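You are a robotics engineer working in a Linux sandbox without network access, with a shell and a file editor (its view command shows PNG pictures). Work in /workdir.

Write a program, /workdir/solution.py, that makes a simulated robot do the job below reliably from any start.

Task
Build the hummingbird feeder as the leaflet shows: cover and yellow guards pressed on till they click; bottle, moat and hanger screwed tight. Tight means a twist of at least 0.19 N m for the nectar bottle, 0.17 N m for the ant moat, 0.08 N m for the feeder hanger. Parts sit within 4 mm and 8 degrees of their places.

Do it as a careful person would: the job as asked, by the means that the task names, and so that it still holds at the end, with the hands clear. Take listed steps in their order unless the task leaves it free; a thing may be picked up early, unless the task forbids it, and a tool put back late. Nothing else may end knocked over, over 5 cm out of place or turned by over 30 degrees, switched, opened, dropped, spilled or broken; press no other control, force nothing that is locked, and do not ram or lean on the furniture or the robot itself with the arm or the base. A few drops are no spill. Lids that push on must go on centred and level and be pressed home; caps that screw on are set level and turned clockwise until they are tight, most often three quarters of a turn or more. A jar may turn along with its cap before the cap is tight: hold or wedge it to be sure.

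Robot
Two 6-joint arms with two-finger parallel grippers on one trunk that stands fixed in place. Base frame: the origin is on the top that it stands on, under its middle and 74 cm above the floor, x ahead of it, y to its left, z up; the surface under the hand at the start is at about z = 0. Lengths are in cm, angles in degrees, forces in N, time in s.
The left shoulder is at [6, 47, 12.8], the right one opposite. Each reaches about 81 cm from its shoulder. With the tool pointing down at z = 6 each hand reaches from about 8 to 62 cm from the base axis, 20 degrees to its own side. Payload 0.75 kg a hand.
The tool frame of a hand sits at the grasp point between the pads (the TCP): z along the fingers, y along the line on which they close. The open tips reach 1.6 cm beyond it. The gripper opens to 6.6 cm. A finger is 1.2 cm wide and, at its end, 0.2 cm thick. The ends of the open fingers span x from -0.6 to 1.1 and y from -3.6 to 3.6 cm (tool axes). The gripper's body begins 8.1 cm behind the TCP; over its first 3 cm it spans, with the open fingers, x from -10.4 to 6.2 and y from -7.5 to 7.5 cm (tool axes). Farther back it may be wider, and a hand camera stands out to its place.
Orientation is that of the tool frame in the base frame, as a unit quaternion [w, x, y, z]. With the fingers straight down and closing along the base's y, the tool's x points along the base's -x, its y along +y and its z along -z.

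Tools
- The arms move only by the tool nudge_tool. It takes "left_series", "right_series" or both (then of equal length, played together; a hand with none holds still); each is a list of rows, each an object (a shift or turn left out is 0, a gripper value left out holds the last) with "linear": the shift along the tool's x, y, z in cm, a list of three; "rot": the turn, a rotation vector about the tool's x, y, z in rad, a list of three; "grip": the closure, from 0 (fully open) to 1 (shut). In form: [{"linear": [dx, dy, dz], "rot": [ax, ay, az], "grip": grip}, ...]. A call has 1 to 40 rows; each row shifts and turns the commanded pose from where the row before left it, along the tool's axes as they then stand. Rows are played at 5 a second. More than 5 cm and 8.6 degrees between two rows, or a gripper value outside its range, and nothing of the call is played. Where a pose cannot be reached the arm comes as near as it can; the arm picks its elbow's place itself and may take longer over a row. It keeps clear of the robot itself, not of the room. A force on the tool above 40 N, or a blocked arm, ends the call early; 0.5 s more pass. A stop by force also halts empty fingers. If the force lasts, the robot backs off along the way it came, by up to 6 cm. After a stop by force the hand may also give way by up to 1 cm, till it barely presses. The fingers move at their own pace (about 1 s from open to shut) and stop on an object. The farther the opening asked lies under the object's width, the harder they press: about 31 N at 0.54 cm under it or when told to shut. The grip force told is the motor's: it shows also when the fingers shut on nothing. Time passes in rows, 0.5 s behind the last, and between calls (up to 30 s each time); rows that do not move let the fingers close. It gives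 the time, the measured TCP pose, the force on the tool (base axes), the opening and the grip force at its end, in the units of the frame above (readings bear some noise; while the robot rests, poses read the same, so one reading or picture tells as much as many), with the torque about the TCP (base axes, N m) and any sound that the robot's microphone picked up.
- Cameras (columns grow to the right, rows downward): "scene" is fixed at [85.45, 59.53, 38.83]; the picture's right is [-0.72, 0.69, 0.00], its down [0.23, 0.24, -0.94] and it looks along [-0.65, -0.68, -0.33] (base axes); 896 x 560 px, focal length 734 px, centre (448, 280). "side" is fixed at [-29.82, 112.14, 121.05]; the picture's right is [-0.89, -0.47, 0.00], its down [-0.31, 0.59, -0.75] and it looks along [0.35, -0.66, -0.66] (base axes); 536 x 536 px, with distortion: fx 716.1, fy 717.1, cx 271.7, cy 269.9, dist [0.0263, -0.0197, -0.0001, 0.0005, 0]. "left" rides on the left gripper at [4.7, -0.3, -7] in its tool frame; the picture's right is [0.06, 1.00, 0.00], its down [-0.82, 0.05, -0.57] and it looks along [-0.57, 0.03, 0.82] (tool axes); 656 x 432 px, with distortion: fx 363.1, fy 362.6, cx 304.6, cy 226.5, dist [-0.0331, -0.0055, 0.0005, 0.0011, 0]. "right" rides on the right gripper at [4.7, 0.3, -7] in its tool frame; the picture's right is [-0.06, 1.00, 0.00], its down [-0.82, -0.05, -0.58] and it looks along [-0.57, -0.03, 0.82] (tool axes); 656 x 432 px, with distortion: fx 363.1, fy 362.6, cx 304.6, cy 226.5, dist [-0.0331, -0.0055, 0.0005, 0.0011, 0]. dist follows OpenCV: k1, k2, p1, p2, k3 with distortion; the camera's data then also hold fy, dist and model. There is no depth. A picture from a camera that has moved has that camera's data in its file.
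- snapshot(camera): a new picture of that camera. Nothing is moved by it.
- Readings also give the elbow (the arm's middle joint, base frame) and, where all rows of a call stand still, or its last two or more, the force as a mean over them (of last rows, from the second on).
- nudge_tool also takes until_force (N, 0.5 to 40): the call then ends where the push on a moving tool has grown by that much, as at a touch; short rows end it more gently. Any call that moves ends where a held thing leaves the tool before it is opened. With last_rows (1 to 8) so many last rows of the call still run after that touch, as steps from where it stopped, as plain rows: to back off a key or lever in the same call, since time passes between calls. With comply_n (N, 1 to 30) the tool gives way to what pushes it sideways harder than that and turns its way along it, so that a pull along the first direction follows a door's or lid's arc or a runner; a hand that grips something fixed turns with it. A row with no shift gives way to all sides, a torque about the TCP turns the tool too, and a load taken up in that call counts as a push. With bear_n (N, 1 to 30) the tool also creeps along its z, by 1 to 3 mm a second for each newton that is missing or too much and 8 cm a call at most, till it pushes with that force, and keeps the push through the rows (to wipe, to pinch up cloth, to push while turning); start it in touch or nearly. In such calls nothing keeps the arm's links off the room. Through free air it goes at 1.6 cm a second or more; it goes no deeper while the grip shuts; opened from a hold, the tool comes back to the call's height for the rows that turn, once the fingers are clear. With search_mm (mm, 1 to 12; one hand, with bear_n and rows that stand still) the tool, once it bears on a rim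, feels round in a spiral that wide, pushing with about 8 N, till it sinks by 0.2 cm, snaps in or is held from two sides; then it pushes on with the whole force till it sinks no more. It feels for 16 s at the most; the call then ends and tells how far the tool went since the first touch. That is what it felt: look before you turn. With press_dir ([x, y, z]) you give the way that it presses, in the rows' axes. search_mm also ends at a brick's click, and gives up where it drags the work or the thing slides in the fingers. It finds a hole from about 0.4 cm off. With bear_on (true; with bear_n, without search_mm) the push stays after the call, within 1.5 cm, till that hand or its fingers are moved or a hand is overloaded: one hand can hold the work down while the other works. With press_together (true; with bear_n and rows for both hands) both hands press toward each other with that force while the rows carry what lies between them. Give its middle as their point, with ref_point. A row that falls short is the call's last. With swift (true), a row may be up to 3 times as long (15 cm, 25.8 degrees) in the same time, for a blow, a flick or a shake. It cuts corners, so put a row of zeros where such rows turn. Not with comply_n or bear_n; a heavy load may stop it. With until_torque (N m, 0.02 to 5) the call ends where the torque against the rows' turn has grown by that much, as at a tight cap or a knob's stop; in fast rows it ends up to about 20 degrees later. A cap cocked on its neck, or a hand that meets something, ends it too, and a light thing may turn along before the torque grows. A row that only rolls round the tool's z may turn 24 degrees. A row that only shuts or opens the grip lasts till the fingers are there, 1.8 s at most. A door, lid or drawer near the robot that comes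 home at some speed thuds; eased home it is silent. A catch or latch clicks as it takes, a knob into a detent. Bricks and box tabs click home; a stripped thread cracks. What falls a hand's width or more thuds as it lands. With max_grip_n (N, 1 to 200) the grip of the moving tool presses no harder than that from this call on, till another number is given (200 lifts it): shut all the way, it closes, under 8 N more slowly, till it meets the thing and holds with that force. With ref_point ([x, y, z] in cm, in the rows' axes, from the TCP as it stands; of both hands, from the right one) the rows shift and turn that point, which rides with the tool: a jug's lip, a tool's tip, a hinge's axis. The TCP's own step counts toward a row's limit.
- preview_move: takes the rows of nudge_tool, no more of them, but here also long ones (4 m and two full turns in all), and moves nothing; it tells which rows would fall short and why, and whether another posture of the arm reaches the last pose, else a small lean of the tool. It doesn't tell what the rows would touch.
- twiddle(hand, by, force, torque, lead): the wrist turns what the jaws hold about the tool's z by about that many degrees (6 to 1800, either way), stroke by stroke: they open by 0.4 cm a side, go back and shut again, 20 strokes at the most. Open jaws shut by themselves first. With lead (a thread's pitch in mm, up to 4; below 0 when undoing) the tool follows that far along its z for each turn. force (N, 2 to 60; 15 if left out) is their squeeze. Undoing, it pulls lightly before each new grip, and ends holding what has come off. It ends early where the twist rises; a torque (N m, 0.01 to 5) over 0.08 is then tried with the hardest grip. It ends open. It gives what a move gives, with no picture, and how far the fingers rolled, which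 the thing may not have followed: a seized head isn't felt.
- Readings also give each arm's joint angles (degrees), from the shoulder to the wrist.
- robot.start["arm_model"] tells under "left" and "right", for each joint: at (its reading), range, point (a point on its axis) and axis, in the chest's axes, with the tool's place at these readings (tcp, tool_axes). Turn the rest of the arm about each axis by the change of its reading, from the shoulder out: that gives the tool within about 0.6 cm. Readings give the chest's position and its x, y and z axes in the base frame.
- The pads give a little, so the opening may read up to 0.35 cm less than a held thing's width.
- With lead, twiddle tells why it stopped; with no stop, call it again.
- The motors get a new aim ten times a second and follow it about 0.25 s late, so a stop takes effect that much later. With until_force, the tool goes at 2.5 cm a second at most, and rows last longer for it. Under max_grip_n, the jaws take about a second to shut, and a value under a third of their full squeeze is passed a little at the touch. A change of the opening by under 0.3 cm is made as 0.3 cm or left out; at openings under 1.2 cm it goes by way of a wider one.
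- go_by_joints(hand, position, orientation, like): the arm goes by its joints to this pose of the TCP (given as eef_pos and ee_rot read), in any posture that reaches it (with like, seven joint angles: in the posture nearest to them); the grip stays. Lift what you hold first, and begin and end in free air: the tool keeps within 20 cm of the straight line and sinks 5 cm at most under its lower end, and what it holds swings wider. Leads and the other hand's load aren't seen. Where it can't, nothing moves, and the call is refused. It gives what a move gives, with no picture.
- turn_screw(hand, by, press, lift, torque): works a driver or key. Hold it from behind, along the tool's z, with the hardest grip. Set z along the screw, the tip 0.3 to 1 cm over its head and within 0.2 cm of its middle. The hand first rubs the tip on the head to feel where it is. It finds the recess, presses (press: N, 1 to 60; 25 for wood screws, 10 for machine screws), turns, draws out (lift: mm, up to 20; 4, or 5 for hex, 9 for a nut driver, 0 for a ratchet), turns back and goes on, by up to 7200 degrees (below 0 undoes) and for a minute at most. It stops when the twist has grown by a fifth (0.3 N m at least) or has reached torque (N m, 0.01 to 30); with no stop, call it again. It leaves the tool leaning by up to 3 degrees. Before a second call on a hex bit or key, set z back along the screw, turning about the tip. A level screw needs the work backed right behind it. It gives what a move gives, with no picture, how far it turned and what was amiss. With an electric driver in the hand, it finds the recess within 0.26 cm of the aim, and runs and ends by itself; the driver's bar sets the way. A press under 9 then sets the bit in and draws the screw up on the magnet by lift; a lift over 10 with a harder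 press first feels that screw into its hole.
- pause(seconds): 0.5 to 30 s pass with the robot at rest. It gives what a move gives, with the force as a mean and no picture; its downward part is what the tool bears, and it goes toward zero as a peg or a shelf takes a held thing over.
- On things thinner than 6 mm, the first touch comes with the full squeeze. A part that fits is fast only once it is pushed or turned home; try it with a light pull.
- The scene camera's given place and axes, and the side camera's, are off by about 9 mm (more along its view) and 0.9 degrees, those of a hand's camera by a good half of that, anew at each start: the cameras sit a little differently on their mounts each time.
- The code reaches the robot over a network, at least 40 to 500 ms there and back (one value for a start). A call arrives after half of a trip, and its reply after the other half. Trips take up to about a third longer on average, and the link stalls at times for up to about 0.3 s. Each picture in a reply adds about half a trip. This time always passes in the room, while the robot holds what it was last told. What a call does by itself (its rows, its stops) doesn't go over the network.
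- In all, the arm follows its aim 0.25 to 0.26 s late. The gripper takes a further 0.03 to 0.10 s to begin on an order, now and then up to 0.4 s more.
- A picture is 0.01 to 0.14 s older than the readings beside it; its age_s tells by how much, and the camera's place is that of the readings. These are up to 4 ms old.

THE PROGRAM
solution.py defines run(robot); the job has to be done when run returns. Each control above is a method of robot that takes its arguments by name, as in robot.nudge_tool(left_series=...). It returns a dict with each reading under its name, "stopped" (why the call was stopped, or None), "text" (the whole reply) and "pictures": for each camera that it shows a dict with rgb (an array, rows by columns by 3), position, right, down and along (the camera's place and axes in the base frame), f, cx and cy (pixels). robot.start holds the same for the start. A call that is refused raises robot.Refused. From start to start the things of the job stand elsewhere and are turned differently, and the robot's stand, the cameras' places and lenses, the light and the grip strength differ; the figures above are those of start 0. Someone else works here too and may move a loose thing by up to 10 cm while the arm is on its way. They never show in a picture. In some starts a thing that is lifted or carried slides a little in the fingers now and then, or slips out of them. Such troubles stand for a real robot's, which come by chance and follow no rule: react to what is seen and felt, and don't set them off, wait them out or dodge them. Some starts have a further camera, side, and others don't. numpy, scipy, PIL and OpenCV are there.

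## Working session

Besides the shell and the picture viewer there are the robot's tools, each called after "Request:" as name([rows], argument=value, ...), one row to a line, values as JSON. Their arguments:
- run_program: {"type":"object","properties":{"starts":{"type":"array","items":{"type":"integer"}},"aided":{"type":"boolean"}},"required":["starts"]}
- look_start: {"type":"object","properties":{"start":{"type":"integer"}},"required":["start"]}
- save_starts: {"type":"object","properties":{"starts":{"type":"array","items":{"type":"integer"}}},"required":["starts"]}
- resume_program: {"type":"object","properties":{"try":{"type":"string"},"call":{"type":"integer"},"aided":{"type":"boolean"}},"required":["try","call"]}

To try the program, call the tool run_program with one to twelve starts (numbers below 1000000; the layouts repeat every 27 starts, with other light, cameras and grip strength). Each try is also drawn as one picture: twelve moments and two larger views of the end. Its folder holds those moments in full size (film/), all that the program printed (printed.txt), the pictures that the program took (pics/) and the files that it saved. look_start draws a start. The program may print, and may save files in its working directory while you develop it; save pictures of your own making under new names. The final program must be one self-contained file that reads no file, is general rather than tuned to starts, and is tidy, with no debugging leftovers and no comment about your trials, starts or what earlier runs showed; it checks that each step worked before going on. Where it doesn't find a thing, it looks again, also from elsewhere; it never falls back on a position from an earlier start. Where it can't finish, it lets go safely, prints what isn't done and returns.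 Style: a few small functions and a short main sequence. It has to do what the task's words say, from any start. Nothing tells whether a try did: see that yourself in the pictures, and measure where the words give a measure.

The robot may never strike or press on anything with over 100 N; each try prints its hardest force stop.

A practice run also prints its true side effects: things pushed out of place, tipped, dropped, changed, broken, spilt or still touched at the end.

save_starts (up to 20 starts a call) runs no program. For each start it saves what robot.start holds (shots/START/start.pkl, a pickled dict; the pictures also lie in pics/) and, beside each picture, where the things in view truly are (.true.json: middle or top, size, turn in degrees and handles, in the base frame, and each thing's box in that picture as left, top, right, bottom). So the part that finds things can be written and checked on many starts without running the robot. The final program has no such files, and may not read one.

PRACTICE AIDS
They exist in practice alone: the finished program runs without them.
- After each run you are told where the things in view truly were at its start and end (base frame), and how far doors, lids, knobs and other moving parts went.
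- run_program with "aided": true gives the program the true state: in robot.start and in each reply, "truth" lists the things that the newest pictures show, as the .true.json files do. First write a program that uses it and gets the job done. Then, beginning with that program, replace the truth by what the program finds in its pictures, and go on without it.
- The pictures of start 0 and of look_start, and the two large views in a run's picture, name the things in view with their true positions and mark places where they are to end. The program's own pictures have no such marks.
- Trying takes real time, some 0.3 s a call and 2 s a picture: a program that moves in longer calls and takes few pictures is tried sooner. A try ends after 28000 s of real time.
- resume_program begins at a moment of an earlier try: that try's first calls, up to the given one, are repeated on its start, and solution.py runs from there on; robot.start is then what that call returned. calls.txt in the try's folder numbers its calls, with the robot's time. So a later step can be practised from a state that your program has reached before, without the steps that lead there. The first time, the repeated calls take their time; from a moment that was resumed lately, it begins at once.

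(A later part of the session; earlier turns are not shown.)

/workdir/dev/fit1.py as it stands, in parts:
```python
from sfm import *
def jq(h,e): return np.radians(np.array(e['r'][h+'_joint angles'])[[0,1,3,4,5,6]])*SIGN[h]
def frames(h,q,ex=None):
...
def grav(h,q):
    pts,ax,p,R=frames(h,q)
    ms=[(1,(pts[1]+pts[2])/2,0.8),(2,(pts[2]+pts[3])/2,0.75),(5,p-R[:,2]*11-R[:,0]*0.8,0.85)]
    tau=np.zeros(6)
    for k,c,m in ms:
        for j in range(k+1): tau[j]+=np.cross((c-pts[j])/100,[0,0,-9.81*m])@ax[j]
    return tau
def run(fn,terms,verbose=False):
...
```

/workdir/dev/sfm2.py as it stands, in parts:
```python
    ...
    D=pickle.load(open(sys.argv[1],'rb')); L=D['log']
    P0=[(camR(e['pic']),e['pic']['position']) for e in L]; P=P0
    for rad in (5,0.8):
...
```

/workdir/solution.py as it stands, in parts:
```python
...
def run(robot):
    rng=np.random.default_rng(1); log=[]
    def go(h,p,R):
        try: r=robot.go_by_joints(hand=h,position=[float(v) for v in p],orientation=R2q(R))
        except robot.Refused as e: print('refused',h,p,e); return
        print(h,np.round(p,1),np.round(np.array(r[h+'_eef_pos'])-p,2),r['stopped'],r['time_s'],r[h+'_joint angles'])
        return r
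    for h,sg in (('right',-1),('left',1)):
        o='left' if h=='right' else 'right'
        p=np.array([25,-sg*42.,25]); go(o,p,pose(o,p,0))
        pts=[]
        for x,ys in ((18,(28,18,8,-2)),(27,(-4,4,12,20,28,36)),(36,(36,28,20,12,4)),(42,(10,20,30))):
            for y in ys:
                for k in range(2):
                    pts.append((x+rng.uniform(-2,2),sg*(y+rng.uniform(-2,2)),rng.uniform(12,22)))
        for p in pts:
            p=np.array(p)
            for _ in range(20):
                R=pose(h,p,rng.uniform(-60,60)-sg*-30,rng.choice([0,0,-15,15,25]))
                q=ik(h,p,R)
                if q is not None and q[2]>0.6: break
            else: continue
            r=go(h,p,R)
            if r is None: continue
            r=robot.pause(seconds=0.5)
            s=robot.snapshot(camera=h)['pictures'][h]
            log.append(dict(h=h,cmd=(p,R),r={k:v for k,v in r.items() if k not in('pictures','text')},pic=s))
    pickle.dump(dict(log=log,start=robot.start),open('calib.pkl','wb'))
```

```bash
cd /workdir/dev; cat > fit2.py <<'EOF'
from fit1 import *
off=('off',6,3);mnt=('mnt',6,0.6);flex=('flex',6,1);base=('base',6,0.5)
for f in ('s0.pkl','s5.pkl','s10.pkl'):
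    run(f,[off,mnt,base],1); run(f,[off,mnt,base,flex],0)
for f in ('s0.pkl','s5.pkl','s10.pkl'):
  D=pickle.load(open(f,'rb')); L=D['log']
  for h in SH:
    E=[e for e in L if e['h']==h]
    qc=np.array([ik(h,*e['cmd']) for e in E]); q=np.array([ik(h,np.array(e['r'][h+'_eef_pos']),q2R(e['r'][h+'_ee_rot'])) for e in E])
    T=np.array([grav(h,a) for a in q]); d=np.degrees(q-qc)[1:]; mv=np.degrees(qc[1:]-qc[:-1]); T=T[1:]
    s=''
    for j in range(6):
        k=np.abs(mv[:,j])>3 if j!=3 else np.ones(len(mv),bool)
        A=np.c_[np.ones(k.sum()),T[k,j],np.sign(mv[k,j]),np.sign(mv[k,j])*np.abs(T[k,j])]
        if j in(0,3,5): A=A[:,[0,2]]
        c=np.linalg.lstsq(A,d[k,j],rcond=None)[0]; s+=f' j{j}{c}±{np.std(A@c-d[k,j]):.2f}'
    print(f,h[0],s)
    if f=='s0.pkl' and h=='left':
        for k in range(0,14): print(mv[k],d[k],T[k,[1,2,4]])
EOF
python3 fit2.py
```

```text
s0.pkl ['off', 'mnt', 'base'] rms [0.03 0.03 0.03 0.08 0.07 0.04]
 gauge [-0.18  0.26  0.65  0.11]
  l off[-0.62  0.04  0.22  1.63 -0.3  -0.81] mnt[ 0.74  0.59 -0.68  0.27 -0.03 -0.08] base[ 0.03 -0.27  0.01  0.09 -0.14 -0.02]
  r off[ 1.74 -0.62  0.14 -5.83  0.71  0.77] mnt[-0.24  0.24  0.11  0.07  0.41  0.02] base[-0.02  0.26 -0.17 -0.45  0.52  0.05]
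s0.pkl ['off', 'mnt', 'base', 'flex'] rms [0.03 0.03 0.03 0.07 0.07 0.04]
s5.pkl ['off', 'mnt', 'base'] rms [0.03 0.02 0.02 0.06 0.06 0.03]
 gauge [ 0.09  0.47 -0.68 -0.12]
  l off[ 0.28  0.02  0.28  0.72  0.2  -0.22] mnt[-0.21  0.1   0.27  0.36  0.09 -0.01] base[ 0.    0.04  0.04  0.05 -0.13  0.01]
  r off[-0.04  0.25 -0.35  1.3  -1.14  3.87] mnt[ 0.09  0.12 -0.45  0.3   0.23  0.14] base[-0.   -0.06 -0.17  0.09 -0.08 -0.  ]
s5.pkl ['off', 'mnt', 'base', 'flex'] rms [0.03 0.02 0.02 0.05 0.06 0.03]
s10.pkl ['off', 'mnt', 'base'] rms [0.06 0.05 0.03 0.1  0.15 0.05]
 gauge [-0.23  0.17 -0.09  1.46]
  l off[ 0.65  0.42  0.32 -1.04  1.51 -0.63] mnt[-0.31 -0.24 -0.34 -0.33  0.18 -0.  ] base[ 0.02  0.03  0.11  0.09 -0.6   0.02]
  r off[ 0.1  -0.37 -0.33  0.88  0.59  0.2 ] mnt[ 0.18  0.48 -1.14  0.23 -0.36 -0.01] base[-0.01 -0.04 -0.29  0.02  0.32  0.  ]
s10.pkl ['off', 'mnt', 'base', 'flex'] rms [0.06 0.05 0.03 0.09 0.15 0.05]
s0.pkl l  j0[ 0.02 -0.15]±0.11 j1[-0.11  0.18 -0.19 -0.08]±0.10 j2[-0.59  0.32  0.16 -0.19]±0.15 j3[0.02 0.01]±0.12 j4[ 0.02 -0.16 -0.15 -0.53]±0.18 j5[ 0.04 -0.3 ]±0.17
[  3.72 -26.29  14.42  -0.   -18.13  71.96] [ 0.08  0.4   0.14 -0.27  0.16  0.09] [1.12 3.77 0.24]
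[-11.01  18.24  -8.55   0.   -19.69 -93.04] [0.26 0.1  1.15 0.   0.05 0.3 ] [2.8  3.66 0.33]
[ -0.2    8.36 -12.03  -0.    13.67 -12.95] [ 0.23  0.04  1.24 -0.14 -0.2   0.47] [3.61 3.6  0.19]
[ -4.46  35.03 -56.32  -0.    51.29  29.4 ] [ 0.17  0.61  0.68 -0.01  0.09 -0.19] [ 6.93  3.43 -0.17]
[ -1.1  -25.52  39.54  -0.   -44.03  60.79] [ 0.22  1.41  0.02 -0.14  0.29 -0.04] [4.91 3.77 0.24]
[ -4.77  43.62 -54.73   0.    41.11  16.78] [ 0.17  0.44  1.13  0.17 -0.27 -0.47] [ 8.28  3.45 -0.15]
[  -0.04   -9.96    7.61    0.    -12.65 -112.87] [ 0.23  2.13 -0.02  0.04  0.32  0.41] [ 7.85  3.58 -0.03]
[  7.14  -8.81  16.4   -0.   -32.59  38.25] [-0.02  1.95  0.13 -0.25  0.37 -0.3 ] [7.47 3.91 0.33]
[ 1.88 -3.74  4.97  0.   -1.23 35.56] [-0.15  1.93  0.14 -0.15  0.09 -0.17] [7.16 3.92 0.35]
[  5.67  18.71 -33.18  -0.    54.47 -48.7 ] [-0.21  0.67  0.67  0.17 -0.03  0.28] [ 8.    3.4  -0.18]
[ -2.38 -16.23  32.56   0.   -31.33  70.68] [ 0.17  1.98 -0.2   0.03  0.42 -0.2 ] [7.05 3.59 0.04]
[  4.51  -6.46   5.53   0.    15.94 -13.31] [-0.05  1.72 -0.   -0.07 -0.05  0.27] [ 6.27  3.42 -0.15]
[  2.14   5.95 -10.33   0.     4.38 -33.63] [-0.2   0.35  1.02  0.03 -0.26  0.35] [ 6.71  3.44 -0.16]
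[  1.76 -24.28  30.4   -0.   -21.12   7.01] [-0.16  1.33 -0.01 -0.03  0.22 -0.26] [4.6  3.59 0.04]
s0.pkl r  j0[-0.02 -0.27]±0.09 j1[-0.03  0.17 -0.15 -0.08]±0.09 j2[ 0.27  0.08 -0.   -0.1 ]±0.14 j3[ 0.   -0.01]±0.09 j4[-0.1   0.53  0.06 -0.72]±0.16 j5[ 0.02 -0.26]±0.20
s5.pkl l  j0[ 0.06 -0.2 ]±0.13 j1[-0.01  0.16 -0.23 -0.06]±0.09 j2[-0.87  0.4  -0.37 -0.  ]±0.11 j3[-0.02 -0.02]±0.09 j4[-0.01  0.72 -0.11  0.56]±0.11 j5[ 0.02 -0.33]±0.18
s5.pkl r  j0[ 0.01 -0.2 ]±0.09 j1[ 0.02  0.16 -0.04 -0.09]±0.11 j2[ 0.21  0.08 -1.13  0.18]±0.16 j3[-0.01  0.01]±0.10 j4[ 0.05  0.4  -0.1  -0.08]±0.17 j5[ 0.01 -0.32]±0.21
s10.pkl l  j0[ 0.01 -0.25]±0.17 j1[ 0.1   0.14 -0.12 -0.08]±0.09 j2[-0.22  0.22 -0.44  0.  ]±0.15 j3[ 0.05 -0.01]±0.12 j4[-0.08 -0.15 -0.06 -0.61]±0.18 j5[-0.05 -0.39]±0.17
s10.pkl r  j0[-0.01 -0.22]±0.11 j1[ 0.02  0.16 -0.09 -0.08]±0.11 j2[ 0.98 -0.12 -0.83  0.1 ]±0.15 j3[-0.    0.02]±0.10 j4[-0.01  0.61 -0.11  0.39]±0.12 j5[ 0.03 -0.33]±0.21
```

```bash
cd /workdir/dev; cat > fit3.py <<'EOF'
from fit1 import *
import time
def run(fn,terms,verbose=True,use='cam',sub=None):
    D=pickle.load(open(fn,'rb')); L=D['log']; P0=D['P0']; ia,ib,ra,rb=D['M']
    k=np.arange(len(ia))%4==0
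    if sub is not None: k=np.isin(ia,sub)&np.isin(ib,sub)
    ia,ib,ra,rb=ia[k],ib[k],ra[k],rb[k]; ra=ra/ra[:,2:]; rb=rb/rb[:,2:]
    EE=[(np.array(e['r'][e['h']+'_eef_pos']),q2R(e['r'][e['h']+'_ee_rot'])) for e in L]
    Q=[jq(e['h'],e) for e in L]; T=[grav(e['h'],q) for e,q in zip(L,Q)]
    MT={}
    for h in SH:
        ks=[k for k in range(len(L)) if L[k]['h']==h]
        MT[h]=(np.mean([EE[k][1].T@(P0[k][1]-EE[k][0]) for k in ks],0),Rot.from_matrix([EE[k][1].T@P0[k][0] for k in ks]).mean().as_matrix())
    if use=='eef': P0=[(R@MT[e['h']][1],p+R@MT[e['h']][0]) for e,(p,R) in zip(L,EE)]
    if use=='joint': P0=[(fk(e['h'],q)[1]@MT[e['h']][1],fk(e['h'],q)[0]+fk(e['h'],q)[1]@MT[e['h']][0]) for e,q in zip(L,Q)]
    dirs=[np.sign(Q[k]-Q[k-1]) for k in range(len(L))]
    names=[]; sig=[]
    for h in 'lr':
        for n,cnt,s in terms:
            names+=[f'{h}{n}{i}' for i in range(cnt)]; sig+=[s]*cnt
    sig=np.array(sig,float); idx={n:i for i,n in enumerate(names)}
    def get(x,h,n,c): return x[idx[f'{h[0]}{n}0']:][:c] if f'{h[0]}{n}0' in idx else np.zeros(c)
    def poses(x):
        Rs=[];ts=[];fs=[]
        for k in range(len(L)):
            h=L[k]['h']; q=Q[k]; p,R=fk(h,q); Rc,tc=P0[k]
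            dq=get(x,h,'off',6)+get(x,h,'flex',6)*T[k]+get(x,h,'play',6)*np.tanh(T[k]/0.03)+get(x,h,'dir',6)*dirs[k]+get(x,h,'gain',6)*q
            p2,R2=fk(h,q+np.radians(dq))
            b=get(x,h,'base',6); B=cv2.Rodrigues(np.radians(b[3:]))[0]; p2=SH[h]+B@(p2-SH[h])+b[:3]; R2=B@R2
            m=get(x,h,'mnt',6)
            ts.append(p2+R2@(R.T@(tc-p)+m[:3])); Rs.append(R2@cv2.Rodrigues(np.radians(m[3:]))[0]@R.T@Rc); fs.append(get(x,h,'lens',4)/100)
        return np.array(Rs),np.array(ts),np.array(fs)
    def lens(r,f):
        r=r.copy(); r[:,:2]=r[:,:2]*(1+f[:,:1]+f[:,3:]*(r[:,:2]**2).sum(1,keepdims=True))+f[:,1:3]; return r
    def res(x,raw=False):
        R,t,f=poses(x); a=lens(ra,f[ia]); b=lens(rb,f[ib])
        d=np.einsum('nij,nj->ni',R[ia],a); X=t[ia]-d*(t[ia,2]/d[:,2])[:,None]
        c=np.einsum('nji,nj->ni',R[ib],X-t[ib]); e=363*(c[:,:2]/c[:,2:]-b[:,:2])
        if raw: return e
        e=e/np.sqrt(np.sqrt(1+(e**2).sum(1,keepdims=True)/1.0))
        return np.r_[e.ravel()/2,x/sig]
    r=least_squares(res,np.zeros(len(names)),max_nfev=12); e=np.linalg.norm(res(r.x,True),axis=1)
    print(fn,use,[t[0] for t in terms],'median px %.3f cost %.0f'%(np.median(e),r.cost))
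    if verbose:
        for h in 'lr': print(' ',h,*[f'{n}{get(r.x,h,n,c)}' for n,c,s in terms])
    return poses(r.x)
off=('off',6,3);mnt=('mnt',6,0.5);flex=('flex',6,1);play=('play',6,1);dr=('dir',6,1);base=('base',6,0.3);gain=('gain',6,1);lens=('lens',4,2)
if __name__=='__main__':
    run('s10.pkl',[off,mnt,base],0)
    run('s10.pkl',[off,mnt,base],0,'eef')
    run('s10.pkl',[off,mnt,base],0,'joint')
    run('s10.pkl',[off,mnt,base,lens])
    run('s10.pkl',[off,mnt,lens])
    run('s10.pkl',[off,mnt,base,lens,flex,play,dr],1)
    run('s0.pkl',[off,mnt,base,lens])
    run('s0.pkl',[off,mnt,lens])
    run('s5.pkl',[off,mnt,base,lens])
EOF
time python3 fit3.py
```

```text
s10.pkl cam ['off', 'mnt', 'base'] median px 0.785 cost 702
s10.pkl eef ['off', 'mnt', 'base'] median px 0.859 cost 791
s10.pkl joint ['off', 'mnt', 'base'] median px 1.068 cost 1030
s10.pkl cam ['off', 'mnt', 'base', 'lens'] median px 0.773 cost 691
  l off[ 0.62  0.57  0.18 -0.95  1.69 -0.58] mnt[-0.26 -0.24 -0.33 -0.24  0.24 -0.03] base[ 0.    0.01  0.02 -0.07 -0.61  0.01] lens[-0.04  0.12  0.36 -0.1 ]
  r off[ 0.11 -0.46  0.09  0.91  0.19  0.12] mnt[ 0.17  0.45 -1.1   0.28 -0.27  0.06] base[-0.   -0.01 -0.04 -0.04  0.37  0.  ] lens[-0.07  0.17  0.08  0.01]
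s10.pkl cam ['off', 'mnt', 'lens'] median px 0.957 cost 925
  l off[ 0.7   0.23  0.06 -0.91  1.94 -0.71] mnt[-0.21 -0.23 -0.34 -0.29  0.18  0.03] lens[-0.05  0.06  0.44 -0.24]
  r off[ 0.27 -0.32  0.3   0.92 -0.02  0.12] mnt[ 0.21  0.39 -1.15  0.22 -0.38  0.05] lens[-0.41  0.26 -0.18  0.06]
s10.pkl cam ['off', 'mnt', 'base', 'lens', 'flex', 'play', 'dir'] median px 0.771 cost 679
  l off[ 0.64  0.28  0.36 -0.94  1.73 -0.58] mnt[-0.27 -0.23 -0.28 -0.23  0.27 -0.03] base[ 0.   -0.    0.01 -0.01 -0.57  0.01] lens[-0.04  0.13  0.36 -0.09] flex[ 0.    0.01 -0.05 -0.36  0.23 -0.01] play[-0.    0.03  0.04  0.01 -0.02  0.03] dir[ 0.    0.   -0.   -0.01 -0.    0.  ]
  r off[ 0.12 -0.31  0.31  0.92  0.23  0.15] mnt[ 0.17  0.45 -1.07  0.27 -0.26  0.04] base[-0.    0.   -0.01 -0.05  0.36  0.  ] lens[-0.02  0.15  0.1  -0.01] flex[ 0.   -0.01 -0.09 -0.37  0.12  0.02] play[ 0.   -0.03  0.03  0.   -0.    0.02] dir[-0.   -0.   -0.    0.01 -0.01 -0.01]
s0.pkl cam ['off', 'mnt', 'base', 'lens'] median px 0.807 cost 735
  l off[-0.59  0.03  0.26  1.62 -0.33 -0.86] mnt[ 0.79  0.56 -0.64  0.24 -0.04 -0.05] base[ 0.01 -0.27  0.05  0.05 -0.15 -0.01] lens[-0.24  0.08  0.09 -0.03]
  r off[ 1.78 -0.61  0.21 -5.74  0.58  0.86] mnt[-0.24  0.21  0.13  0.14  0.53 -0.06] base[-0.01  0.27 -0.06 -0.53  0.42  0.02] lens[-0.17  0.16  0.14 -0.  ]
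s0.pkl cam ['off', 'mnt', 'lens'] median px 0.986 cost 980
  l off[-0.64 -0.06  0.26  1.64 -0.47 -1.13] mnt[ 0.72  0.54 -0.67  0.23  0.02  0.22] lens[-0.02  0.26 -0.02  0.03]
  r off[ 2.    0.1   0.28 -5.72  0.12  0.62] mnt[-0.25  0.31 -0.1   0.23  0.52  0.22] lens[-0.84  0.07 -0.38 -0.03]
s5.pkl cam ['off', 'mnt', 'base', 'lens'] median px 0.762 cost 663
  l off[ 0.27 -0.    0.34  0.74  0.16 -0.28] mnt[-0.23  0.07  0.34  0.38  0.12  0.01] base[ 0.    0.08  0.1   0.05 -0.11  0.  ] lens[0.14 0.15 0.1  0.05]
  r off[-0.03  0.5  -0.33  1.38 -1.21  3.85] mnt[ 0.1   0.1  -0.43  0.37  0.26  0.17] base[-0.   -0.08 -0.09  0.24 -0.28 -0.  ] lens[-0.15  0.18 -0.01  0.02]
real	0m56.890s
user	1m12.543s
sys	0m0.360s
```

```bash
mkdir -p /workdir/src; cd /workdir/src; cat > a_core.py <<'EOF'
import cv2
import numpy as np
from scipy.optimize import least_squares
from scipy.spatial.transform import Rotation

cv2.setNumThreads(1)
X, Y, Z = np.eye(3)


class Trouble(Exception):
    """A step did not work out."""


# ---------------------------------------------------------------- frames (4 x 4, cm, degrees)

def turn(axis, degrees):
    """Frame(s) turned about an axis through the origin."""
    return spin(np.multiply.outer(degrees, axis))


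def spin(vector):
    """Frame(s) turned by a rotation vector."""
    vector = np.asarray(vector, float)
    T = np.zeros(vector.shape[:-1] + (4, 4))
    T[..., :3, :3] = Rotation.from_rotvec(vector.reshape(-1, 3), degrees=True).as_matrix().reshape(vector.shape + (3,))
    T[..., 3, 3] = 1
    return T


def shift(vector):
    vector = np.asarray(vector, float)
    T = np.zeros(vector.shape[:-1] + (4, 4)) + np.eye(4)
    T[..., :3, 3] = vector
    return T


def frame(six):
    """Frame from a shift and a rotation vector."""
    return shift(six[..., :3]) @ spin(six[..., 3:])


def six_of(T):
    return np.r_[T[:3, 3], Rotation.from_matrix(T[:3, :3]).as_rotvec(degrees=True)]


def inv(T):
    return np.linalg.inv(T)


def carry(T, points):
    """Points taken from frame T to the frame that T is given in."""
    return points @ np.swapaxes(T[..., :3, :3], -1, -2) + T[..., None, :3, 3]


def blend(A, B, parts):
    """Frames on the straight way from A to B."""
    parts = np.asarray(parts, float)[:, None]
    return shift(parts * (B[:3, 3] - A[:3, 3])) @ A @ spin(parts * six_of(inv(A) @ B)[3:])


def length(v):
    return np.linalg.norm(v, axis=-1)


def unit(v):
    return v / length(v)[..., None]


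def wrap(angle, period=360.0):
    return (angle + period / 2) % period - period / 2


def azimuth(v):
    return np.degrees(np.arctan2(v[..., 1], v[..., 0]))


def tilt_of(T):
    """Angle between a frame's z and the vertical."""
    return np.degrees(np.arccos(np.clip(T[..., 2, 2], -1, 1)))


TOOL_DOWN = turn(Y, 180)


# ---------------------------------------------------------------- arms

UPPER_ARM, FOREARM, HAND = np.array([6.0, 0.0, 30.0]), 30.0, 20.0
JOINTS = [0, 1, 3, 4, 5, 6]
FULL_GAP = 6.6


def links(q):
    """Elbow, wrist and tool frames, from the shoulder, at joint angles q."""
    q = np.moveaxis(q, -1, 0)
    elbow = turn(Z, q[0]) @ turn(Y, q[1]) @ shift(UPPER_ARM) @ turn(Y, q[2])
    wrist = elbow @ shift(FOREARM * Z) @ turn(Z, q[3]) @ turn(Y, q[4])
    return elbow, wrist, wrist @ turn(Z, q[5]) @ shift(HAND * Z)


def angles_for(T):
    """Joint angles for tool frame(s) T, given from the shoulder; NaN out of reach."""
    w = T[..., :3, 3] - HAND * T[..., :3, 2]
    upper, rake = length(UPPER_ARM), np.arctan2(UPPER_ARM[0], UPPER_ARM[2])
    cos_bend = (length(w) ** 2 - upper ** 2 - FOREARM ** 2) / (2 * upper * FOREARM)
    bend = np.arccos(np.clip(cos_bend, -1, 1))
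    lift = np.arctan2(length(w[..., :2]), w[..., 2]) - np.arctan2(FOREARM * np.sin(bend), upper + FOREARM * np.cos(bend))
    M = turn(Y, -np.degrees(lift + bend)) @ turn(Z, -azimuth(w)) @ T
    side = np.where(M[..., 0, 2] < 0, -1, 1)
    q = np.stack([np.arctan2(w[..., 1], w[..., 0]), lift - rake, bend + rake,
                  np.arctan2(side * M[..., 1, 2], side * M[..., 0, 2]), side * np.arccos(np.clip(M[..., 2, 2], -1, 1)),
                  np.arctan2(side * M[..., 2, 1], -side * M[..., 2, 0])], -1)
    return np.where(np.abs(cos_bend)[..., None] < 1, np.degrees(q), np.nan)


def sag_and_friction(q):
    """Degrees by which each soft joint sinks under the arm's weight, and lags by its friction."""
    elbow, wrist, tool = links(q)
    out = turn(Z, q[..., 0])[..., :3, 0]
    hand = tool[..., :3, 3] - 11 * tool[..., :3, 2] - 0.8 * tool[..., :3, 0]
    e, w, h = [(p * out).sum(-1) for p in (elbow[..., :3, 3], wrist[..., :3, 3], hand)]
    at_elbow = 0.037 * (w - e) + 0.083 * (h - e)
    at_shoulder = at_elbow + 0.196 * e
    at_wrist = -0.083 * np.cross(hand - wrist[..., :3, 3], wrist[..., :3, 1])[..., 2] * -1
    none = np.zeros_like(e)
    torque = np.stack([none, at_shoulder, at_elbow, none, at_wrist, none], -1)
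    return torque * [0, 0.16, 0.16, 0, 0.5, 0], [0.2, 0.12, 0.12, 0.15, 0.17, 0.3] + 0.08 * np.abs(torque)


class Arm:
    """One arm. Its frames are true ones: readings and commands pass through its calibration."""

    def __init__(self, robot, name):
        self.robot, self.name, self.reading = robot, name, robot.start
        model = robot.start["arm_model"][name]
        self.side = 1 if name == "left" else -1
        self.signs = np.array([-self.side, 1, 1, -self.side, 1, -self.side])
        self.limits = np.array(model["range"])[JOINTS]
        self.shoulder = shift(np.add(model["point"][1], robot.start["chest position"]))
        self.errors = np.zeros(18)      # joint offsets, camera mount, shoulder place
        self.command = None             # the commanded frame, while it is known
        self.trim = np.zeros(6)         # learnt addition to the joint commands

    def read(self, key):
        return np.array(self.reading[f"{self.name}_{key}"], float)

    def call(self, tool, **arguments):
        self.reading = getattr(self.robot, tool)(**arguments)
        return self.reading

    def joints(self):
        return self.read("joint angles")[JOINTS] * self.signs

    def tool_at(self, q, errors=None):
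        errors = self.errors if errors is None else errors
        return self.shoulder @ frame(errors[12:]) @ links(q + errors[:6])[2]

    def correction(self, q, errors=None):
        """What takes a frame read at joint angles q to the true one."""
        return self.tool_at(q, errors) @ inv(self.shoulder @ links(q)[2])

    def pose(self):
        T = shift(self.read("eef_pos"))
        T[:3, :3] = Rotation.from_quat(np.roll(self.read("ee_rot"), -1)).as_matrix()
        return self.correction(self.joints()) @ T

    def solve(self, T, margin=3.0):
        """Joint readings that put the tool at frame(s) T; NaN where there are none."""
        q = angles_for(inv(self.shoulder @ frame(self.errors[12:])) @ T) - self.errors[:6]
        q[..., 5] = wrap(q[..., 5])
        fits = (q > self.limits[:, 0] + margin) & (q < self.limits[:, 1] - margin)
        return np.where(fits.all(-1, keepdims=True) & (q[..., 2:3] > 25), q, np.nan)

    def aim(self, q, heading):
        """The command that brings the joints to q while they move by `heading`."""
        sag, friction = sag_and_friction(q)
        return self.shoulder @ links(q - sag + friction * np.tanh(heading / 0.05) + self.trim)[2]

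    def swing(self, q):
        """Goes through free air by the joints."""
        self.trim = np.zeros(6)
        goal = self.aim(q, q - self.joints())
        quat = np.roll(Rotation.from_matrix(goal[:3, :3]).as_quat(), 1)
        self.call("go_by_joints", hand=self.name, position=goal[:3, 3].tolist(), orientation=quat.tolist(),
                  like=np.insert(q * self.signs, 2, 0).tolist())
        self.command = goal

    def play(self, rows, **options):
        return self.call("nudge_tool", **{self.name + "_series": rows}, **options)

    def follow(self, qs, **options):
        """Plays one row for each set of joint angles."""
        now = self.solve(self.pose(), margin=0)
        heading = np.diff(np.vstack([now, qs]), axis=0)
        aims = self.aim(qs, heading)
        steps = [six_of(inv(a) @ b) for a, b in zip([self.command, *aims], aims)]
        self.play([{"linear": s[:3].tolist(), "rot": np.radians(s[3:]).tolist()} for s in steps], **options)
        self.command = aims[-1]

    def line(self, T, pace=2.0, **options):
        """Moves the tool straight to frame T, by `pace` cm a row."""
        here = self.pose()
        way = six_of(inv(here) @ T)
        count = int(np.clip(np.ceil(max(length(way[:3]) / pace, length(way[3:]) / 6)), 1, 38))
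        qs = self.solve(blend(here, T, np.arange(1, count + 1) / count), margin=0)
        if np.isnan(qs).any():
            raise Trouble(f"the {self.name} arm cannot reach that far")
        self.follow(qs, **options)

    def look(self):
        return View(self.robot.snapshot(camera=self.name)["pictures"][self.name], self)

    def leaning(self, point, lean=0.0, yaw=0.0, bank=0.0):
        """The tool pointing down at a point, leaning away from the shoulder; mirrored between the arms."""
        out = azimuth(np.asarray(point) - self.shoulder[:3, 3])
        return (shift(point) @ turn(Z, out) @ turn(Y, -lean) @ turn(X, self.side * bank)
                @ turn(Z, self.side * yaw) @ TOOL_DOWN)


# ---------------------------------------------------------------- pictures

class View:
    """A hand camera's picture, with the place it was truly taken from."""

    def __init__(self, picture, arm):
        self.arm, self.q, self.rgb = arm, arm.joints(), picture["rgb"]
        self.K = np.array([[picture["f"], 0, picture["cx"]], [0, picture.get("fy", picture["f"]), picture["cy"]], [0, 0, 1]])
        self.dist = np.array(picture.get("dist", np.zeros(5)), float)
        self.told = shift(picture["position"])
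        self.told[:3, :3] = Rotation.from_matrix(np.c_[picture["right"], picture["down"], picture["along"]]).as_matrix()
        self.locate()

    def place(self, errors):
        return self.arm.correction(self.q, errors) @ self.told @ frame(errors[6:12])

    def locate(self):
        self.T = self.place(self.arm.errors)
        self.eye = self.T[:3, 3]

    def pixels(self, points):
        c = (points - self.eye) @ self.T[:3, :3]
        x, y = c[..., 0] / np.maximum(c[..., 2], 1e-3), c[..., 1] / np.maximum(c[..., 2], 1e-3)
        r2 = np.minimum(x * x + y * y, 2.0)
        k1, k2, p1, p2, k3 = self.dist
        gain = 1 + r2 * (k1 + r2 * (k2 + r2 * k3))
        xy = np.clip(x * y, -1, 1)
        u = x * gain + 2 * p1 * xy + p2 * (r2 + 2 * np.minimum(x * x, 2))
        v = y * gain + 2 * p2 * xy + p1 * (r2 + 2 * np.minimum(y * y, 2))
        return np.stack([self.K[0, 0] * u + self.K[0, 2], self.K[1, 1] * v + self.K[1, 2]], -1).clip(-5e3, 5e3)

    def rays(self, pixels):
        flat = cv2.undistortPoints(np.asarray(pixels, float).reshape(-1, 1, 2), self.K, self.dist)[:, 0]
        return unit(np.c_[flat, np.ones(len(flat))]) @ self.T[:3, :3].T

    def sample(self, image, points):
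        """An image's values where a 2D array of points is seen."""
        return cv2.remap(image, self.pixels(points).astype(np.float32), None, cv2.INTER_LINEAR)

    def wood(self):
        rgb = cv2.GaussianBlur(self.rgb, (0, 0), 1.0).astype(np.float32) + 1
        a, b = np.log(rgb[..., 0] / rgb[..., 1]), np.log(rgb[..., 1] / rgb[..., 2])
        mask = (rgb[..., 1] > 45) & (a > 0.05) & (a < 0.42) & (b > 0.18) & (b < 0.85)
        return cv2.erode(mask.astype(np.uint8), np.ones((7, 7), np.uint8))


def table_grid(corner, size, step, height=0.0):
    x, y = np.meshgrid(corner[0] + step * np.arange(size[0]), corner[1] + step * np.arange(size[1]), indexing="ij")
    return np.stack([x, y, np.full(x.shape, height)], -1).astype(np.float32)


# ---------------------------------------------------------------- calibration on the table's grain

ERROR_SPREAD = np.array([2, 1, 1, 3, 2, 3, .5, .5, .5, .5, .5, .5, .2, .2, .2, .4, .4, .1])


def grain_spots(view, step=0.1, half=9):
    """Specks of the wood grain: their places on the table, their looks, and their rays in the camera."""
    corner = view.eye[:2] + 10 * view.T[:2, 2] - 25
    grid = table_grid(corner, (500, 500), step)
    grey = view.sample(np.log(cv2.cvtColor(view.rgb, cv2.COLOR_RGB2GRAY).astype(np.float32) + 8), grid)
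    mask = view.sample(view.wood(), grid).astype(np.float32) * (length(grid - view.eye) ** 2 < 65 * view.eye[2])
    mask = mask.astype(np.float32)

    def smooth(sigma):
        return cv2.GaussianBlur(grey * mask, (0, 0), sigma) / (cv2.GaussianBlur(mask, (0, 0), sigma) + 1e-4)

    grain = (smooth(1.0) - smooth(4.0)) * mask
    soft = cv2.GaussianBlur(grain, (0, 0), 1.0)
    xx, yy, xy = [cv2.Sobel(soft, -1, *order) for order in ((2, 0), (0, 2), (1, 1))]
    peak = xx * yy - xy * xy
    found = (peak == cv2.dilate(peak, np.ones((5, 5)))) & (peak > np.maximum(0.13 * (xx + yy) ** 2, 1e-5))
    found &= (cv2.blur(mask, (2 * half + 1,) * 2) > 0.9) & (cv2.erode(mask, np.ones((9, 9))) > 0)
    i, j = np.nonzero(found[half:-half, half:-half]) + np.array([[half], [half]])
    around = np.arange(-half, half + 1, 2)
    looks = (grain - cv2.blur(grain, (21, 1)))[i[:, None, None] + around[:, None], j[:, None, None] + around]
    looks = looks.reshape(len(i), len(around) ** 2)
    finer = [0.5 * (a - b) / (a + b - 2 * peak[i, j] - 1e-12)
             for a, b in ((peak[i - 1, j], peak[i + 1, j]), (peak[i, j - 1], peak[i, j + 1]))]
    spots = grid[i, j] + step * np.c_[finer[0], finer[1], np.zeros(len(i))]
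    return spots[:, :2], unit(looks - looks.mean(1, keepdims=True)), (spots - view.eye) @ view.T[:3, :3]


def same_spots(a, b, reach):
    """Rays to the specks that two views share."""
    if min(len(a[0]), len(b[0])) < 12:
        return None
    likeness = np.where(length(a[0][:, None] - b[0]) < reach, a[1] @ b[1].T, -1)
    j = likeness.argmax(1)
    i = np.flatnonzero((likeness.max(1) > 0.6) & (likeness.argmax(0)[j] == np.arange(len(j))))
    if len(i) < 12:
        return None
    agree = cv2.findHomography(a[0][i], b[0][j[i]], cv2.RANSAC, 0.15)[1]
    i = i[agree.ravel() > 0] if agree is not None else i[:0]
    if len(i) < 12:
        return None
    i = i[np.linspace(0, len(i) - 1, min(len(i), 80)).astype(int)]
    return a[2][i], b[2][j[i]]


def calibrate(arms, views, reach):
    """Fits the arms' errors so that all views agree on where the grain lies. Returns the misfit in pixels."""
    spots = [grain_spots(view) for view in views]
    pairs = [(m, n, same_spots(spots[m], spots[n], reach)) for m in range(len(views)) for n in range(m)]
    pairs = [pair for pair in pairs if pair[2]]
    if len(pairs) < len(views):
        return np.inf
    first, second = [np.concatenate([[pair[k]] * len(pair[2][0]) for pair in pairs]) for k in (0, 1)]
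    rays_a, rays_b = [np.vstack([pair[2][k] for pair in pairs]) for k in (0, 1)]
    spread = np.tile(ERROR_SPREAD, 2)

    def misfit(x):
        T = np.array([view.place(x.reshape(2, -1)[arms.index(view.arm)]) for view in views])
        ray = np.einsum("nij,nj->ni", T[first, :3, :3], rays_a)
        spot = T[first, :3, 3] - ray * (T[first, 2, 3] / ray[:, 2])[:, None]
        seen = np.einsum("nji,nj->ni", T[second, :3, :3], spot - T[second, :3, 3])
        return views[0].K[0, 0] * (seen[:, :2] / seen[:, 2:] - rays_b[:, :2] / rays_b[:, 2:])

    def residuals(x):
        off = misfit(x)
        return np.r_[(off / (1 + length(off)[:, None] ** 2) ** 0.25).ravel(), x / spread]

    x = least_squares(residuals, np.concatenate([arm.errors for arm in arms]), x_scale=spread, max_nfev=15).x
    for arm, errors in zip(arms, x.reshape(2, -1)):
        arm.errors = errors
    for view in views:
        view.locate()
    log('calib', len(pairs), len(first), np.median(length(misfit(x))), x.reshape(2, -1))  # DEV
    return np.median(length(misfit(x)))


# Where the left hand looks round, and the right one in mirror image: x, y, z, lean, yaw, bank.
TOUR = [(25, 41, 19, -28, -25, 0), (39, 37, 19, -8, 10, 0), (39, 20, 19, -5, 20, 0), (32, 8, 19, 5, 35, 0),
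        (24, 4, 19, 10, -70, 0), (15, 19, 20, -15, -15, 0), (23, 24, 19, -22, 15, 15), (27, 16, 19, 0, 110, -20),
        (33, 8, 19, 35, 160, 0), (28, 22, 19, 10, -130, 15), (27, 30, 19, -5, -60, -20)]
PARK = (24, 46, 24)


def park(arm):
    arm.swing(arm.solve(arm.leaning(np.multiply(PARK, (1, arm.side, 1)))))


def look_round(arms):
    views = []
    park(arms[1])
    for arm in arms:
        for x, y, z, *angles in TOUR:
            arm.swing(arm.solve(arm.leaning((x, arm.side * y, z), *angles)))
            arm.call("pause", seconds=0.5)
            views.append(arm.look())
        park(arm)
    return views
EOF
cat > /workdir/dev/devlib.py <<'EOF'
import numpy as np, pickle, os, time, sys
np.set_printoptions(precision=2,suppress=True,linewidth=220)
_T0=time.time()
LOGFILE=[None]
def log(*a):
    s=' '.join((f'{x:.2f}' if isinstance(x,(float,np.floating)) else str(x)) for x in a)
    if LOGFILE[0]: open(LOGFILE[0],'a').write(s+'\n')
    else: print(s)
class Rec:
    """wraps the robot: logs every call; can be pickled without the robot"""
    def __init__(s,robot): s._r=robot; s.start=robot.start; s.Refused=robot.Refused; s.n=0; s.truth=robot.start.get('truth'); LOGFILE[0]=os.path.abspath('log.txt')
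    def __getstate__(s): return {}
    def __setstate__(s,d): pass
    def __getattr__(s,k):
        if k.startswith('_'): raise AttributeError(k)
        f=getattr(s._r,k)
        def g(**a):
            try: r=f(**a)
            except s._r.Refused as e:
                log('   REFUSED',k,e); raise
            s.n+=1; s.truth=r.get('truth') or s.truth
            extra=[l for l in r['text'].split('\n') if not l.startswith(('left','right','chest','time_s','taken'))]
            open('calls_full.txt','a').write(f'--- {s.n} {k} {str(a)[:600]}\n{r["text"]}\n')
            if extra and k!='snapshot' or r['stopped']: log(f'   [{s.n} {k}]',r['stopped'] or '','|',' | '.join(extra))
            return r
        return g
def load(*names):
    g={'log':log,'__name__':'sol'}
    import types; m=types.ModuleType('sol'); m.__dict__.update(g); sys.modules['sol']=m
    import glob
    for f in sorted(glob.glob('/workdir/src/[a-z]_*.py')):
        exec(compile(open(f).read(),f,'exec'),m.__dict__)
    return m
EOF
cd /workdir; python3 - <<'EOF'
import sys,pickle; sys.path.insert(0,'dev')
import devlib; S=devlib.load()
import numpy as np
from fit1 import grav
class R: start=pickle.load(open('shots/0/start.pkl','rb'))
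for n in('left','right'):
    a=S.Arm(R,n); print(a.joints(),a.solve(a.pose()))
    for x,y,z,*an in S.TOUR:
        q=a.solve(a.leaning((x,a.side*y,z),*an)); 
        if n=='left': print(q, S.sag_and_friction(np.nan_to_num(q))[0]/[1,.16,.16,1,.5,1], grav(n,np.radians(q)))
EOF
```

```text
[-42.1  13.2  76.3  -0.   91.8 -41.7] [-42.11  13.09  76.37  -0.02  91.76 -41.77]
[-17.53 -11.16 114.13  -0.   105.03  25.  ] [ 0.    3.23  3.21  0.   -0.3   0.  ] [ 0.    3.23  3.21  0.03 -0.3  -0.01]
[-16.86   2.86  94.14   0.    91.   -10.  ] [ 0.    5.    3.53  0.   -0.04  0.  ] [ 0.    5.01  3.54 -0.01 -0.04  0.  ]
[-39.29  16.76  74.91   0.    93.33 -20.  ] [ 0.    6.42  3.6   0.   -0.    0.  ] [ 0.    6.42  3.6  -0.02 -0.    0.  ]
[-56.31  18.34  72.55   0.    84.11 -35.  ] [0.   6.68 3.72 0.   0.12 0.  ] [ 0.    6.69  3.72 -0.04  0.12 -0.  ]
[-67.29  14.23  79.03  -0.    76.74  70.  ] [0.   6.33 3.75 0.   0.15 0.  ] [0.   6.34 3.75 0.06 0.15 0.01]
[-72.18  -2.25  99.33  -0.    97.93  15.  ] [ 0.    4.39  3.44  0.   -0.13  0.  ] [ 0.    4.39  3.45  0.02 -0.13 -0.  ]
[-61.75   1.46  99.55  12.09 102.53 -20.12] [ 0.    4.62  3.3   0.   -0.24  0.  ] [ 0.    4.63  3.3  -0.18 -0.24  0.02]
[-45.53   4.61  93.88 -19.72  85.53 -97.4 ] [ 0.    5.15  3.5   0.   -0.06  0.  ] [ 0.    5.15  3.51  0.19 -0.06  0.01]
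[ -55.3     1.62  102.33    0.     41.04 -160.  ] [0.   5.21 3.87 0.   0.38 0.  ] [ 0.    5.22  3.88 -0.02  0.38 -0.01]
[-58.46  -9.67 109.96  17.23  73.2  114.8 ] [0.   3.77 3.6  0.   0.05 0.  ] [ 0.    3.78  3.61 -0.15  0.05 -0.  ]
[-25.57 -11.3  112.2  -18.28  88.81  74.49] [ 0.    3.44  3.44  0.   -0.11  0.  ] [ 0.    3.44  3.44  0.29 -0.11 -0.02]
[61.1 18.4 68.8  0.1 94.  60.6] [61.13 18.33 68.79  0.1  94.11 60.8 ]
```

```bash
cd /workdir; sed -i 's/at_wrist = -0.083 \* np.cross(hand - wrist\[..., :3, 3\], wrist\[..., :3, 1\])\[..., 2\] \* -1/at_wrist = 0.083 * np.cross(hand - wrist[..., :3, 3], wrist[..., :3, 1])[..., 2]/' src/a_core.py
cat > solution.py <<'EOF'
import sys; sys.path.insert(0,'/workdir/dev')
import devlib, pickle, time, numpy as np
from devlib import log
S=devlib.load()
from sol import *
def run(robot):
    robot=devlib.Rec(robot); truth=robot.start['truth']
    arms=[Arm(robot,'left'),Arm(robot,'right')]; L,R=arms
    views=look_round(arms); t=time.time()
    calibrate(arms,views,5.0); calibrate(arms,views,0.8); log('t',time.time()-t,robot.n)
    shots={}
    def dump(): pickle.dump(dict(arms=arms,views=views,shots=shots,truth=truth),open('meas.pkl','wb'))
    dump()
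    def err(a,T): return six_of(inv(T)@a.pose())
    # fine moves
    a=R; T0=a.leaning((30,-12,14)); a.swing(a.solve(T0)); log('swing',err(a,T0)); a.call('pause',seconds=1); log('pause',err(a,T0),a.read('ft_force'))
    for d in [(0,0,0),(0,0,0),(0,0,-3),(0,0,-3),(.2,0,-3),(.2,0,-3),(.2,.2,-3),(.2,.2,-3),(0,0,-3),(0,0,-3),(0,0,-5),(0,0,0),(.1,0,0),(.1,-.1,0),(0,0,0)]:
        T=shift(d)@T0; a.line(T,pace=0.5); e1=err(a,T); f=a.read('ft_force'); a.call('pause',seconds=0.7); log(d,e1,err(a,T)[:3],f,a.read('moment'))
    park(R)
    def th(n): return [t for t in truth if t['name']==n]
    def close(name,c,dist,specs):
        c=np.array(c,float); a=L if c[1]>0 else R; out=[]
        for lean,yaw in specs:
            T=a.leaning(c,0,yaw)@turn(Y,lean)
            cam=np.array([4.7,0,-7]); al=np.array([-.42,0,.907])
            T=T@shift(-(cam+al*dist)); q=a.solve(T)
            if np.isnan(q).any() or T[2,3]<5.5: log('skip',name,lean,yaw,T[2,3]); continue
            up=shift((0,0,max(0,19-T[2,3])))@T
            if np.isnan(a.solve(up)).any(): log('skip2',name); continue
            try:
                a.swing(a.solve(up)); a.line(T,pace=3); a.call('pause',seconds=0.5); out.append(a.look()); a.line(up,pace=4)
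            except Exception as e: log('fail',name,e)
        shots[name]=out; park(a)
    sp=[(25,0),(-10,0),(-35,0),(-35,60),(-35,-60)]
    close('basin',th('feeder basin')[0]['centre'],20,sp)
    close('cover',th('feeder cover')[0]['centre'],19,sp)
    close('ring',th('perch ring')[0]['centre'],21,sp)
    close('moat',th('ant moat')[0]['centre'],14,sp)
    close('hanger',th('feeder hanger')[0]['centre'],15,sp+[(-30,120),(-30,-120)])
    close('bottle',th('nectar bottle')[0]['centre'],20,sp)
    close('flower',min(th('plastic flower'),key=lambda t:abs(t['centre'][0]-25)+abs(t['centre'][1]-20))['centre'],15,sp)
    g=sorted(th('bee guard'),key=lambda t:abs(t['centre'][0]-25)+abs(t['centre'][1]-20)-t['tilt'])
    close('guard',g[0]['centre'],15,sp); close('guard2',g[1]['centre'],15,sp)
    dump()
    # the left hand seen by the right camera
    out=[]
    TR=R.leaning((17,-17,22),55,0); R.swing(R.solve(TR))
    for yaw in (0,90,-90,160):
        for grip in (0,1):
            T=L.leaning((24,14,17),0,yaw); L.swing(L.solve(T)); L.play([{'grip':grip}]); L.call('pause',seconds=0.5); R.reading=L.reading
            out.append((L.pose(),L.read('finger_gap'),R.look(),L.look()))
    L.play([{'grip':0}]); park(R)
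    shots['hand']=out; out=[]
    for T in (L.leaning((22,18,19),30,0)@turn(Z,0), shift((24,20,20))@turn(Z,-140)@turn(Y,-40)@TOOL_DOWN, shift((26,6,20))@turn(Z,-165)@turn(Y,-30)@TOOL_DOWN):
        q=L.solve(T)
        if np.isnan(q).any(): log('nopole'); continue
        L.swing(q); L.call('pause',seconds=0.5); out.append(L.look())
    shots['pole']=out; dump()
EOF
```

```text
(no output)
```

Request:
run_program(starts=[14,6], aided=true)

```text
start 14: the program ran to its end; ended at 413 s after 338 calls; force stops 0; side effects: none; picture: runs/006_start14/film.png
truly, at the start (base frame, cm): feeder basin middle [29.5, -13.5, 1.5], turned -90.0 degrees; perch ring middle [27.7, -36.0, 0.8], turned -118.0 degrees; plastic flower middle [7.8, 4.5, 0.8], turned 164.0 degrees; plastic flower middle [30.5, 14.3, 1.5], turned -90.0 degrees; plastic flower middle [49.2, 5.6, 0.8], turned 35.0 degrees; plastic flower middle [13.8, -16.8, 0.8], turned -123.0 degrees; feeder cover middle [44.5, -24.0, 1.6], turned -90.0 degrees; bee guard middle [49.0, 17.9, 0.8], turned -83.0 degrees; bee guard middle [44.1, 25.6, 0.8], turned 138.0 degrees; bee guard middle [16.4, 19.8, 0.8], turned 120.0 degrees; bee guard middle [19.0, -2.2, 0.8], turned -61.0 degrees; nectar bottle middle [30.8, 35.2, 2.7], turned -142.0 degrees; ant moat middle [40.2, 10.5, 2.7], turned -89.0 degrees; feeder hanger middle [40.9, -9.5, 1.1], turned 54.0 degrees; bottle board middle [40.2, 9.3, 1.2], turned -89.0 degrees; flower board middle [27.0, 11.0, 0.8], turned -90.0 degrees
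truly, at the end (base frame, cm): feeder basin middle [29.5, -13.5, 1.5], turned -90.0 degrees; perch ring middle [27.7, -36.0, 0.8], turned -118.0 degrees; plastic flower middle [7.8, 4.5, 0.8], turned 164.0 degrees; plastic flower middle [30.5, 14.3, 1.5], turned -90.0 degrees; plastic flower middle [49.2, 5.6, 0.8], turned 35.0 degrees; plastic flower middle [13.8, -16.8, 0.8], turned -123.0 degrees; feeder cover middle [44.5, -24.0, 1.6], turned -90.0 degrees; bee guard middle [49.0, 17.9, 0.8], turned -83.0 degrees; bee guard middle [44.1, 25.6, 0.8], turned 138.0 degrees; bee guard middle [16.4, 19.8, 0.8], turned 120.0 degrees; bee guard middle [19.0, -2.2, 0.8], turned -61.0 degrees; nectar bottle middle [30.8, 35.2, 2.7], turned -142.0 degrees; ant moat middle [40.2, 10.5, 2.7], turned -89.0 degrees; feeder hanger middle [40.9, -9.5, 1.1], turned 54.0 degrees; flower board middle [27.0, 11.0, 0.8], turned -90.0 degrees; bottle board middle [40.2, 9.3, 1.2], turned -89.0 degrees

start 6: the program ran to its end; ended at 467 s after 363 calls; force stops 0; side effects: none; picture: runs/006_start6/film.png
truly, at the start (base frame, cm): feeder basin middle [27.3, -2.4, 1.5], turned -97.0 degrees; perch ring middle [29.1, -27.4, 0.8], turned -82.0 degrees; plastic flower middle [12.2, 8.6, 0.8], turned -148.0 degrees; plastic flower middle [30.5, 24.3, 1.5], turned -90.0 degrees; plastic flower middle [31.3, 10.2, 1.5], turned 58.0 degrees; plastic flower middle [22.5, 21.2, 1.5], turned 133.0 degrees; feeder cover middle [44.5, -14.0, 1.6], turned -90.0 degrees; bee guard middle [39.3, 34.5, 0.8], turned -151.0 degrees; bee guard middle [44.2, 33.8, 0.8], turned 135.0 degrees; bee guard middle [22.8, 10.1, 1.5], turned -21.0 degrees; bee guard middle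 [17.5, 27.3, 0.8], turned 22.0 degrees; nectar bottle middle [45.0, 9.0, 7.4], turned -153.0 degrees; ant moat middle [42.2, 19.7, 2.7], turned -91.0 degrees; feeder hanger middle [23.0, 41.0, 1.1], turned -31.0 degrees; flower board middle [27.0, 21.0, 0.8], turned -90.0 degrees; bottle board middle [42.2, 18.5, 1.2], turned -91.0 degrees
truly, at the end (base frame, cm): feeder basin middle [27.3, -2.4, 1.5], turned -97.0 degrees; perch ring middle [29.1, -27.4, 0.8], turned -82.0 degrees; plastic flower middle [12.2, 8.6, 0.8], turned -148.0 degrees; plastic flower middle [30.5, 24.3, 1.5], turned -90.0 degrees; plastic flower middle [31.3, 10.2, 1.5], turned 58.0 degrees; plastic flower middle [22.5, 21.2, 1.5], turned 133.0 degrees; feeder cover middle [44.5, -14.0, 1.6], turned -90.0 degrees; bee guard middle [39.3, 34.5, 0.8], turned -151.0 degrees; bee guard middle [44.2, 33.8, 0.8], turned 135.0 degrees; bee guard middle [22.8, 10.1, 1.5], turned -21.0 degrees; bee guard middle [17.5, 27.3, 0.8], turned 22.0 degrees; nectar bottle middle [45.0, 9.0, 7.4], turned -153.0 degrees; ant moat middle [42.2, 19.7, 2.7], turned -91.0 degrees; feeder hanger middle [23.0, 41.0, 1.1], turned -31.0 degrees; flower board middle [27.0, 21.0, 0.8], turned -90.0 degrees; bottle board middle [42.2, 18.5, 1.2], turned -91.0 degrees
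```

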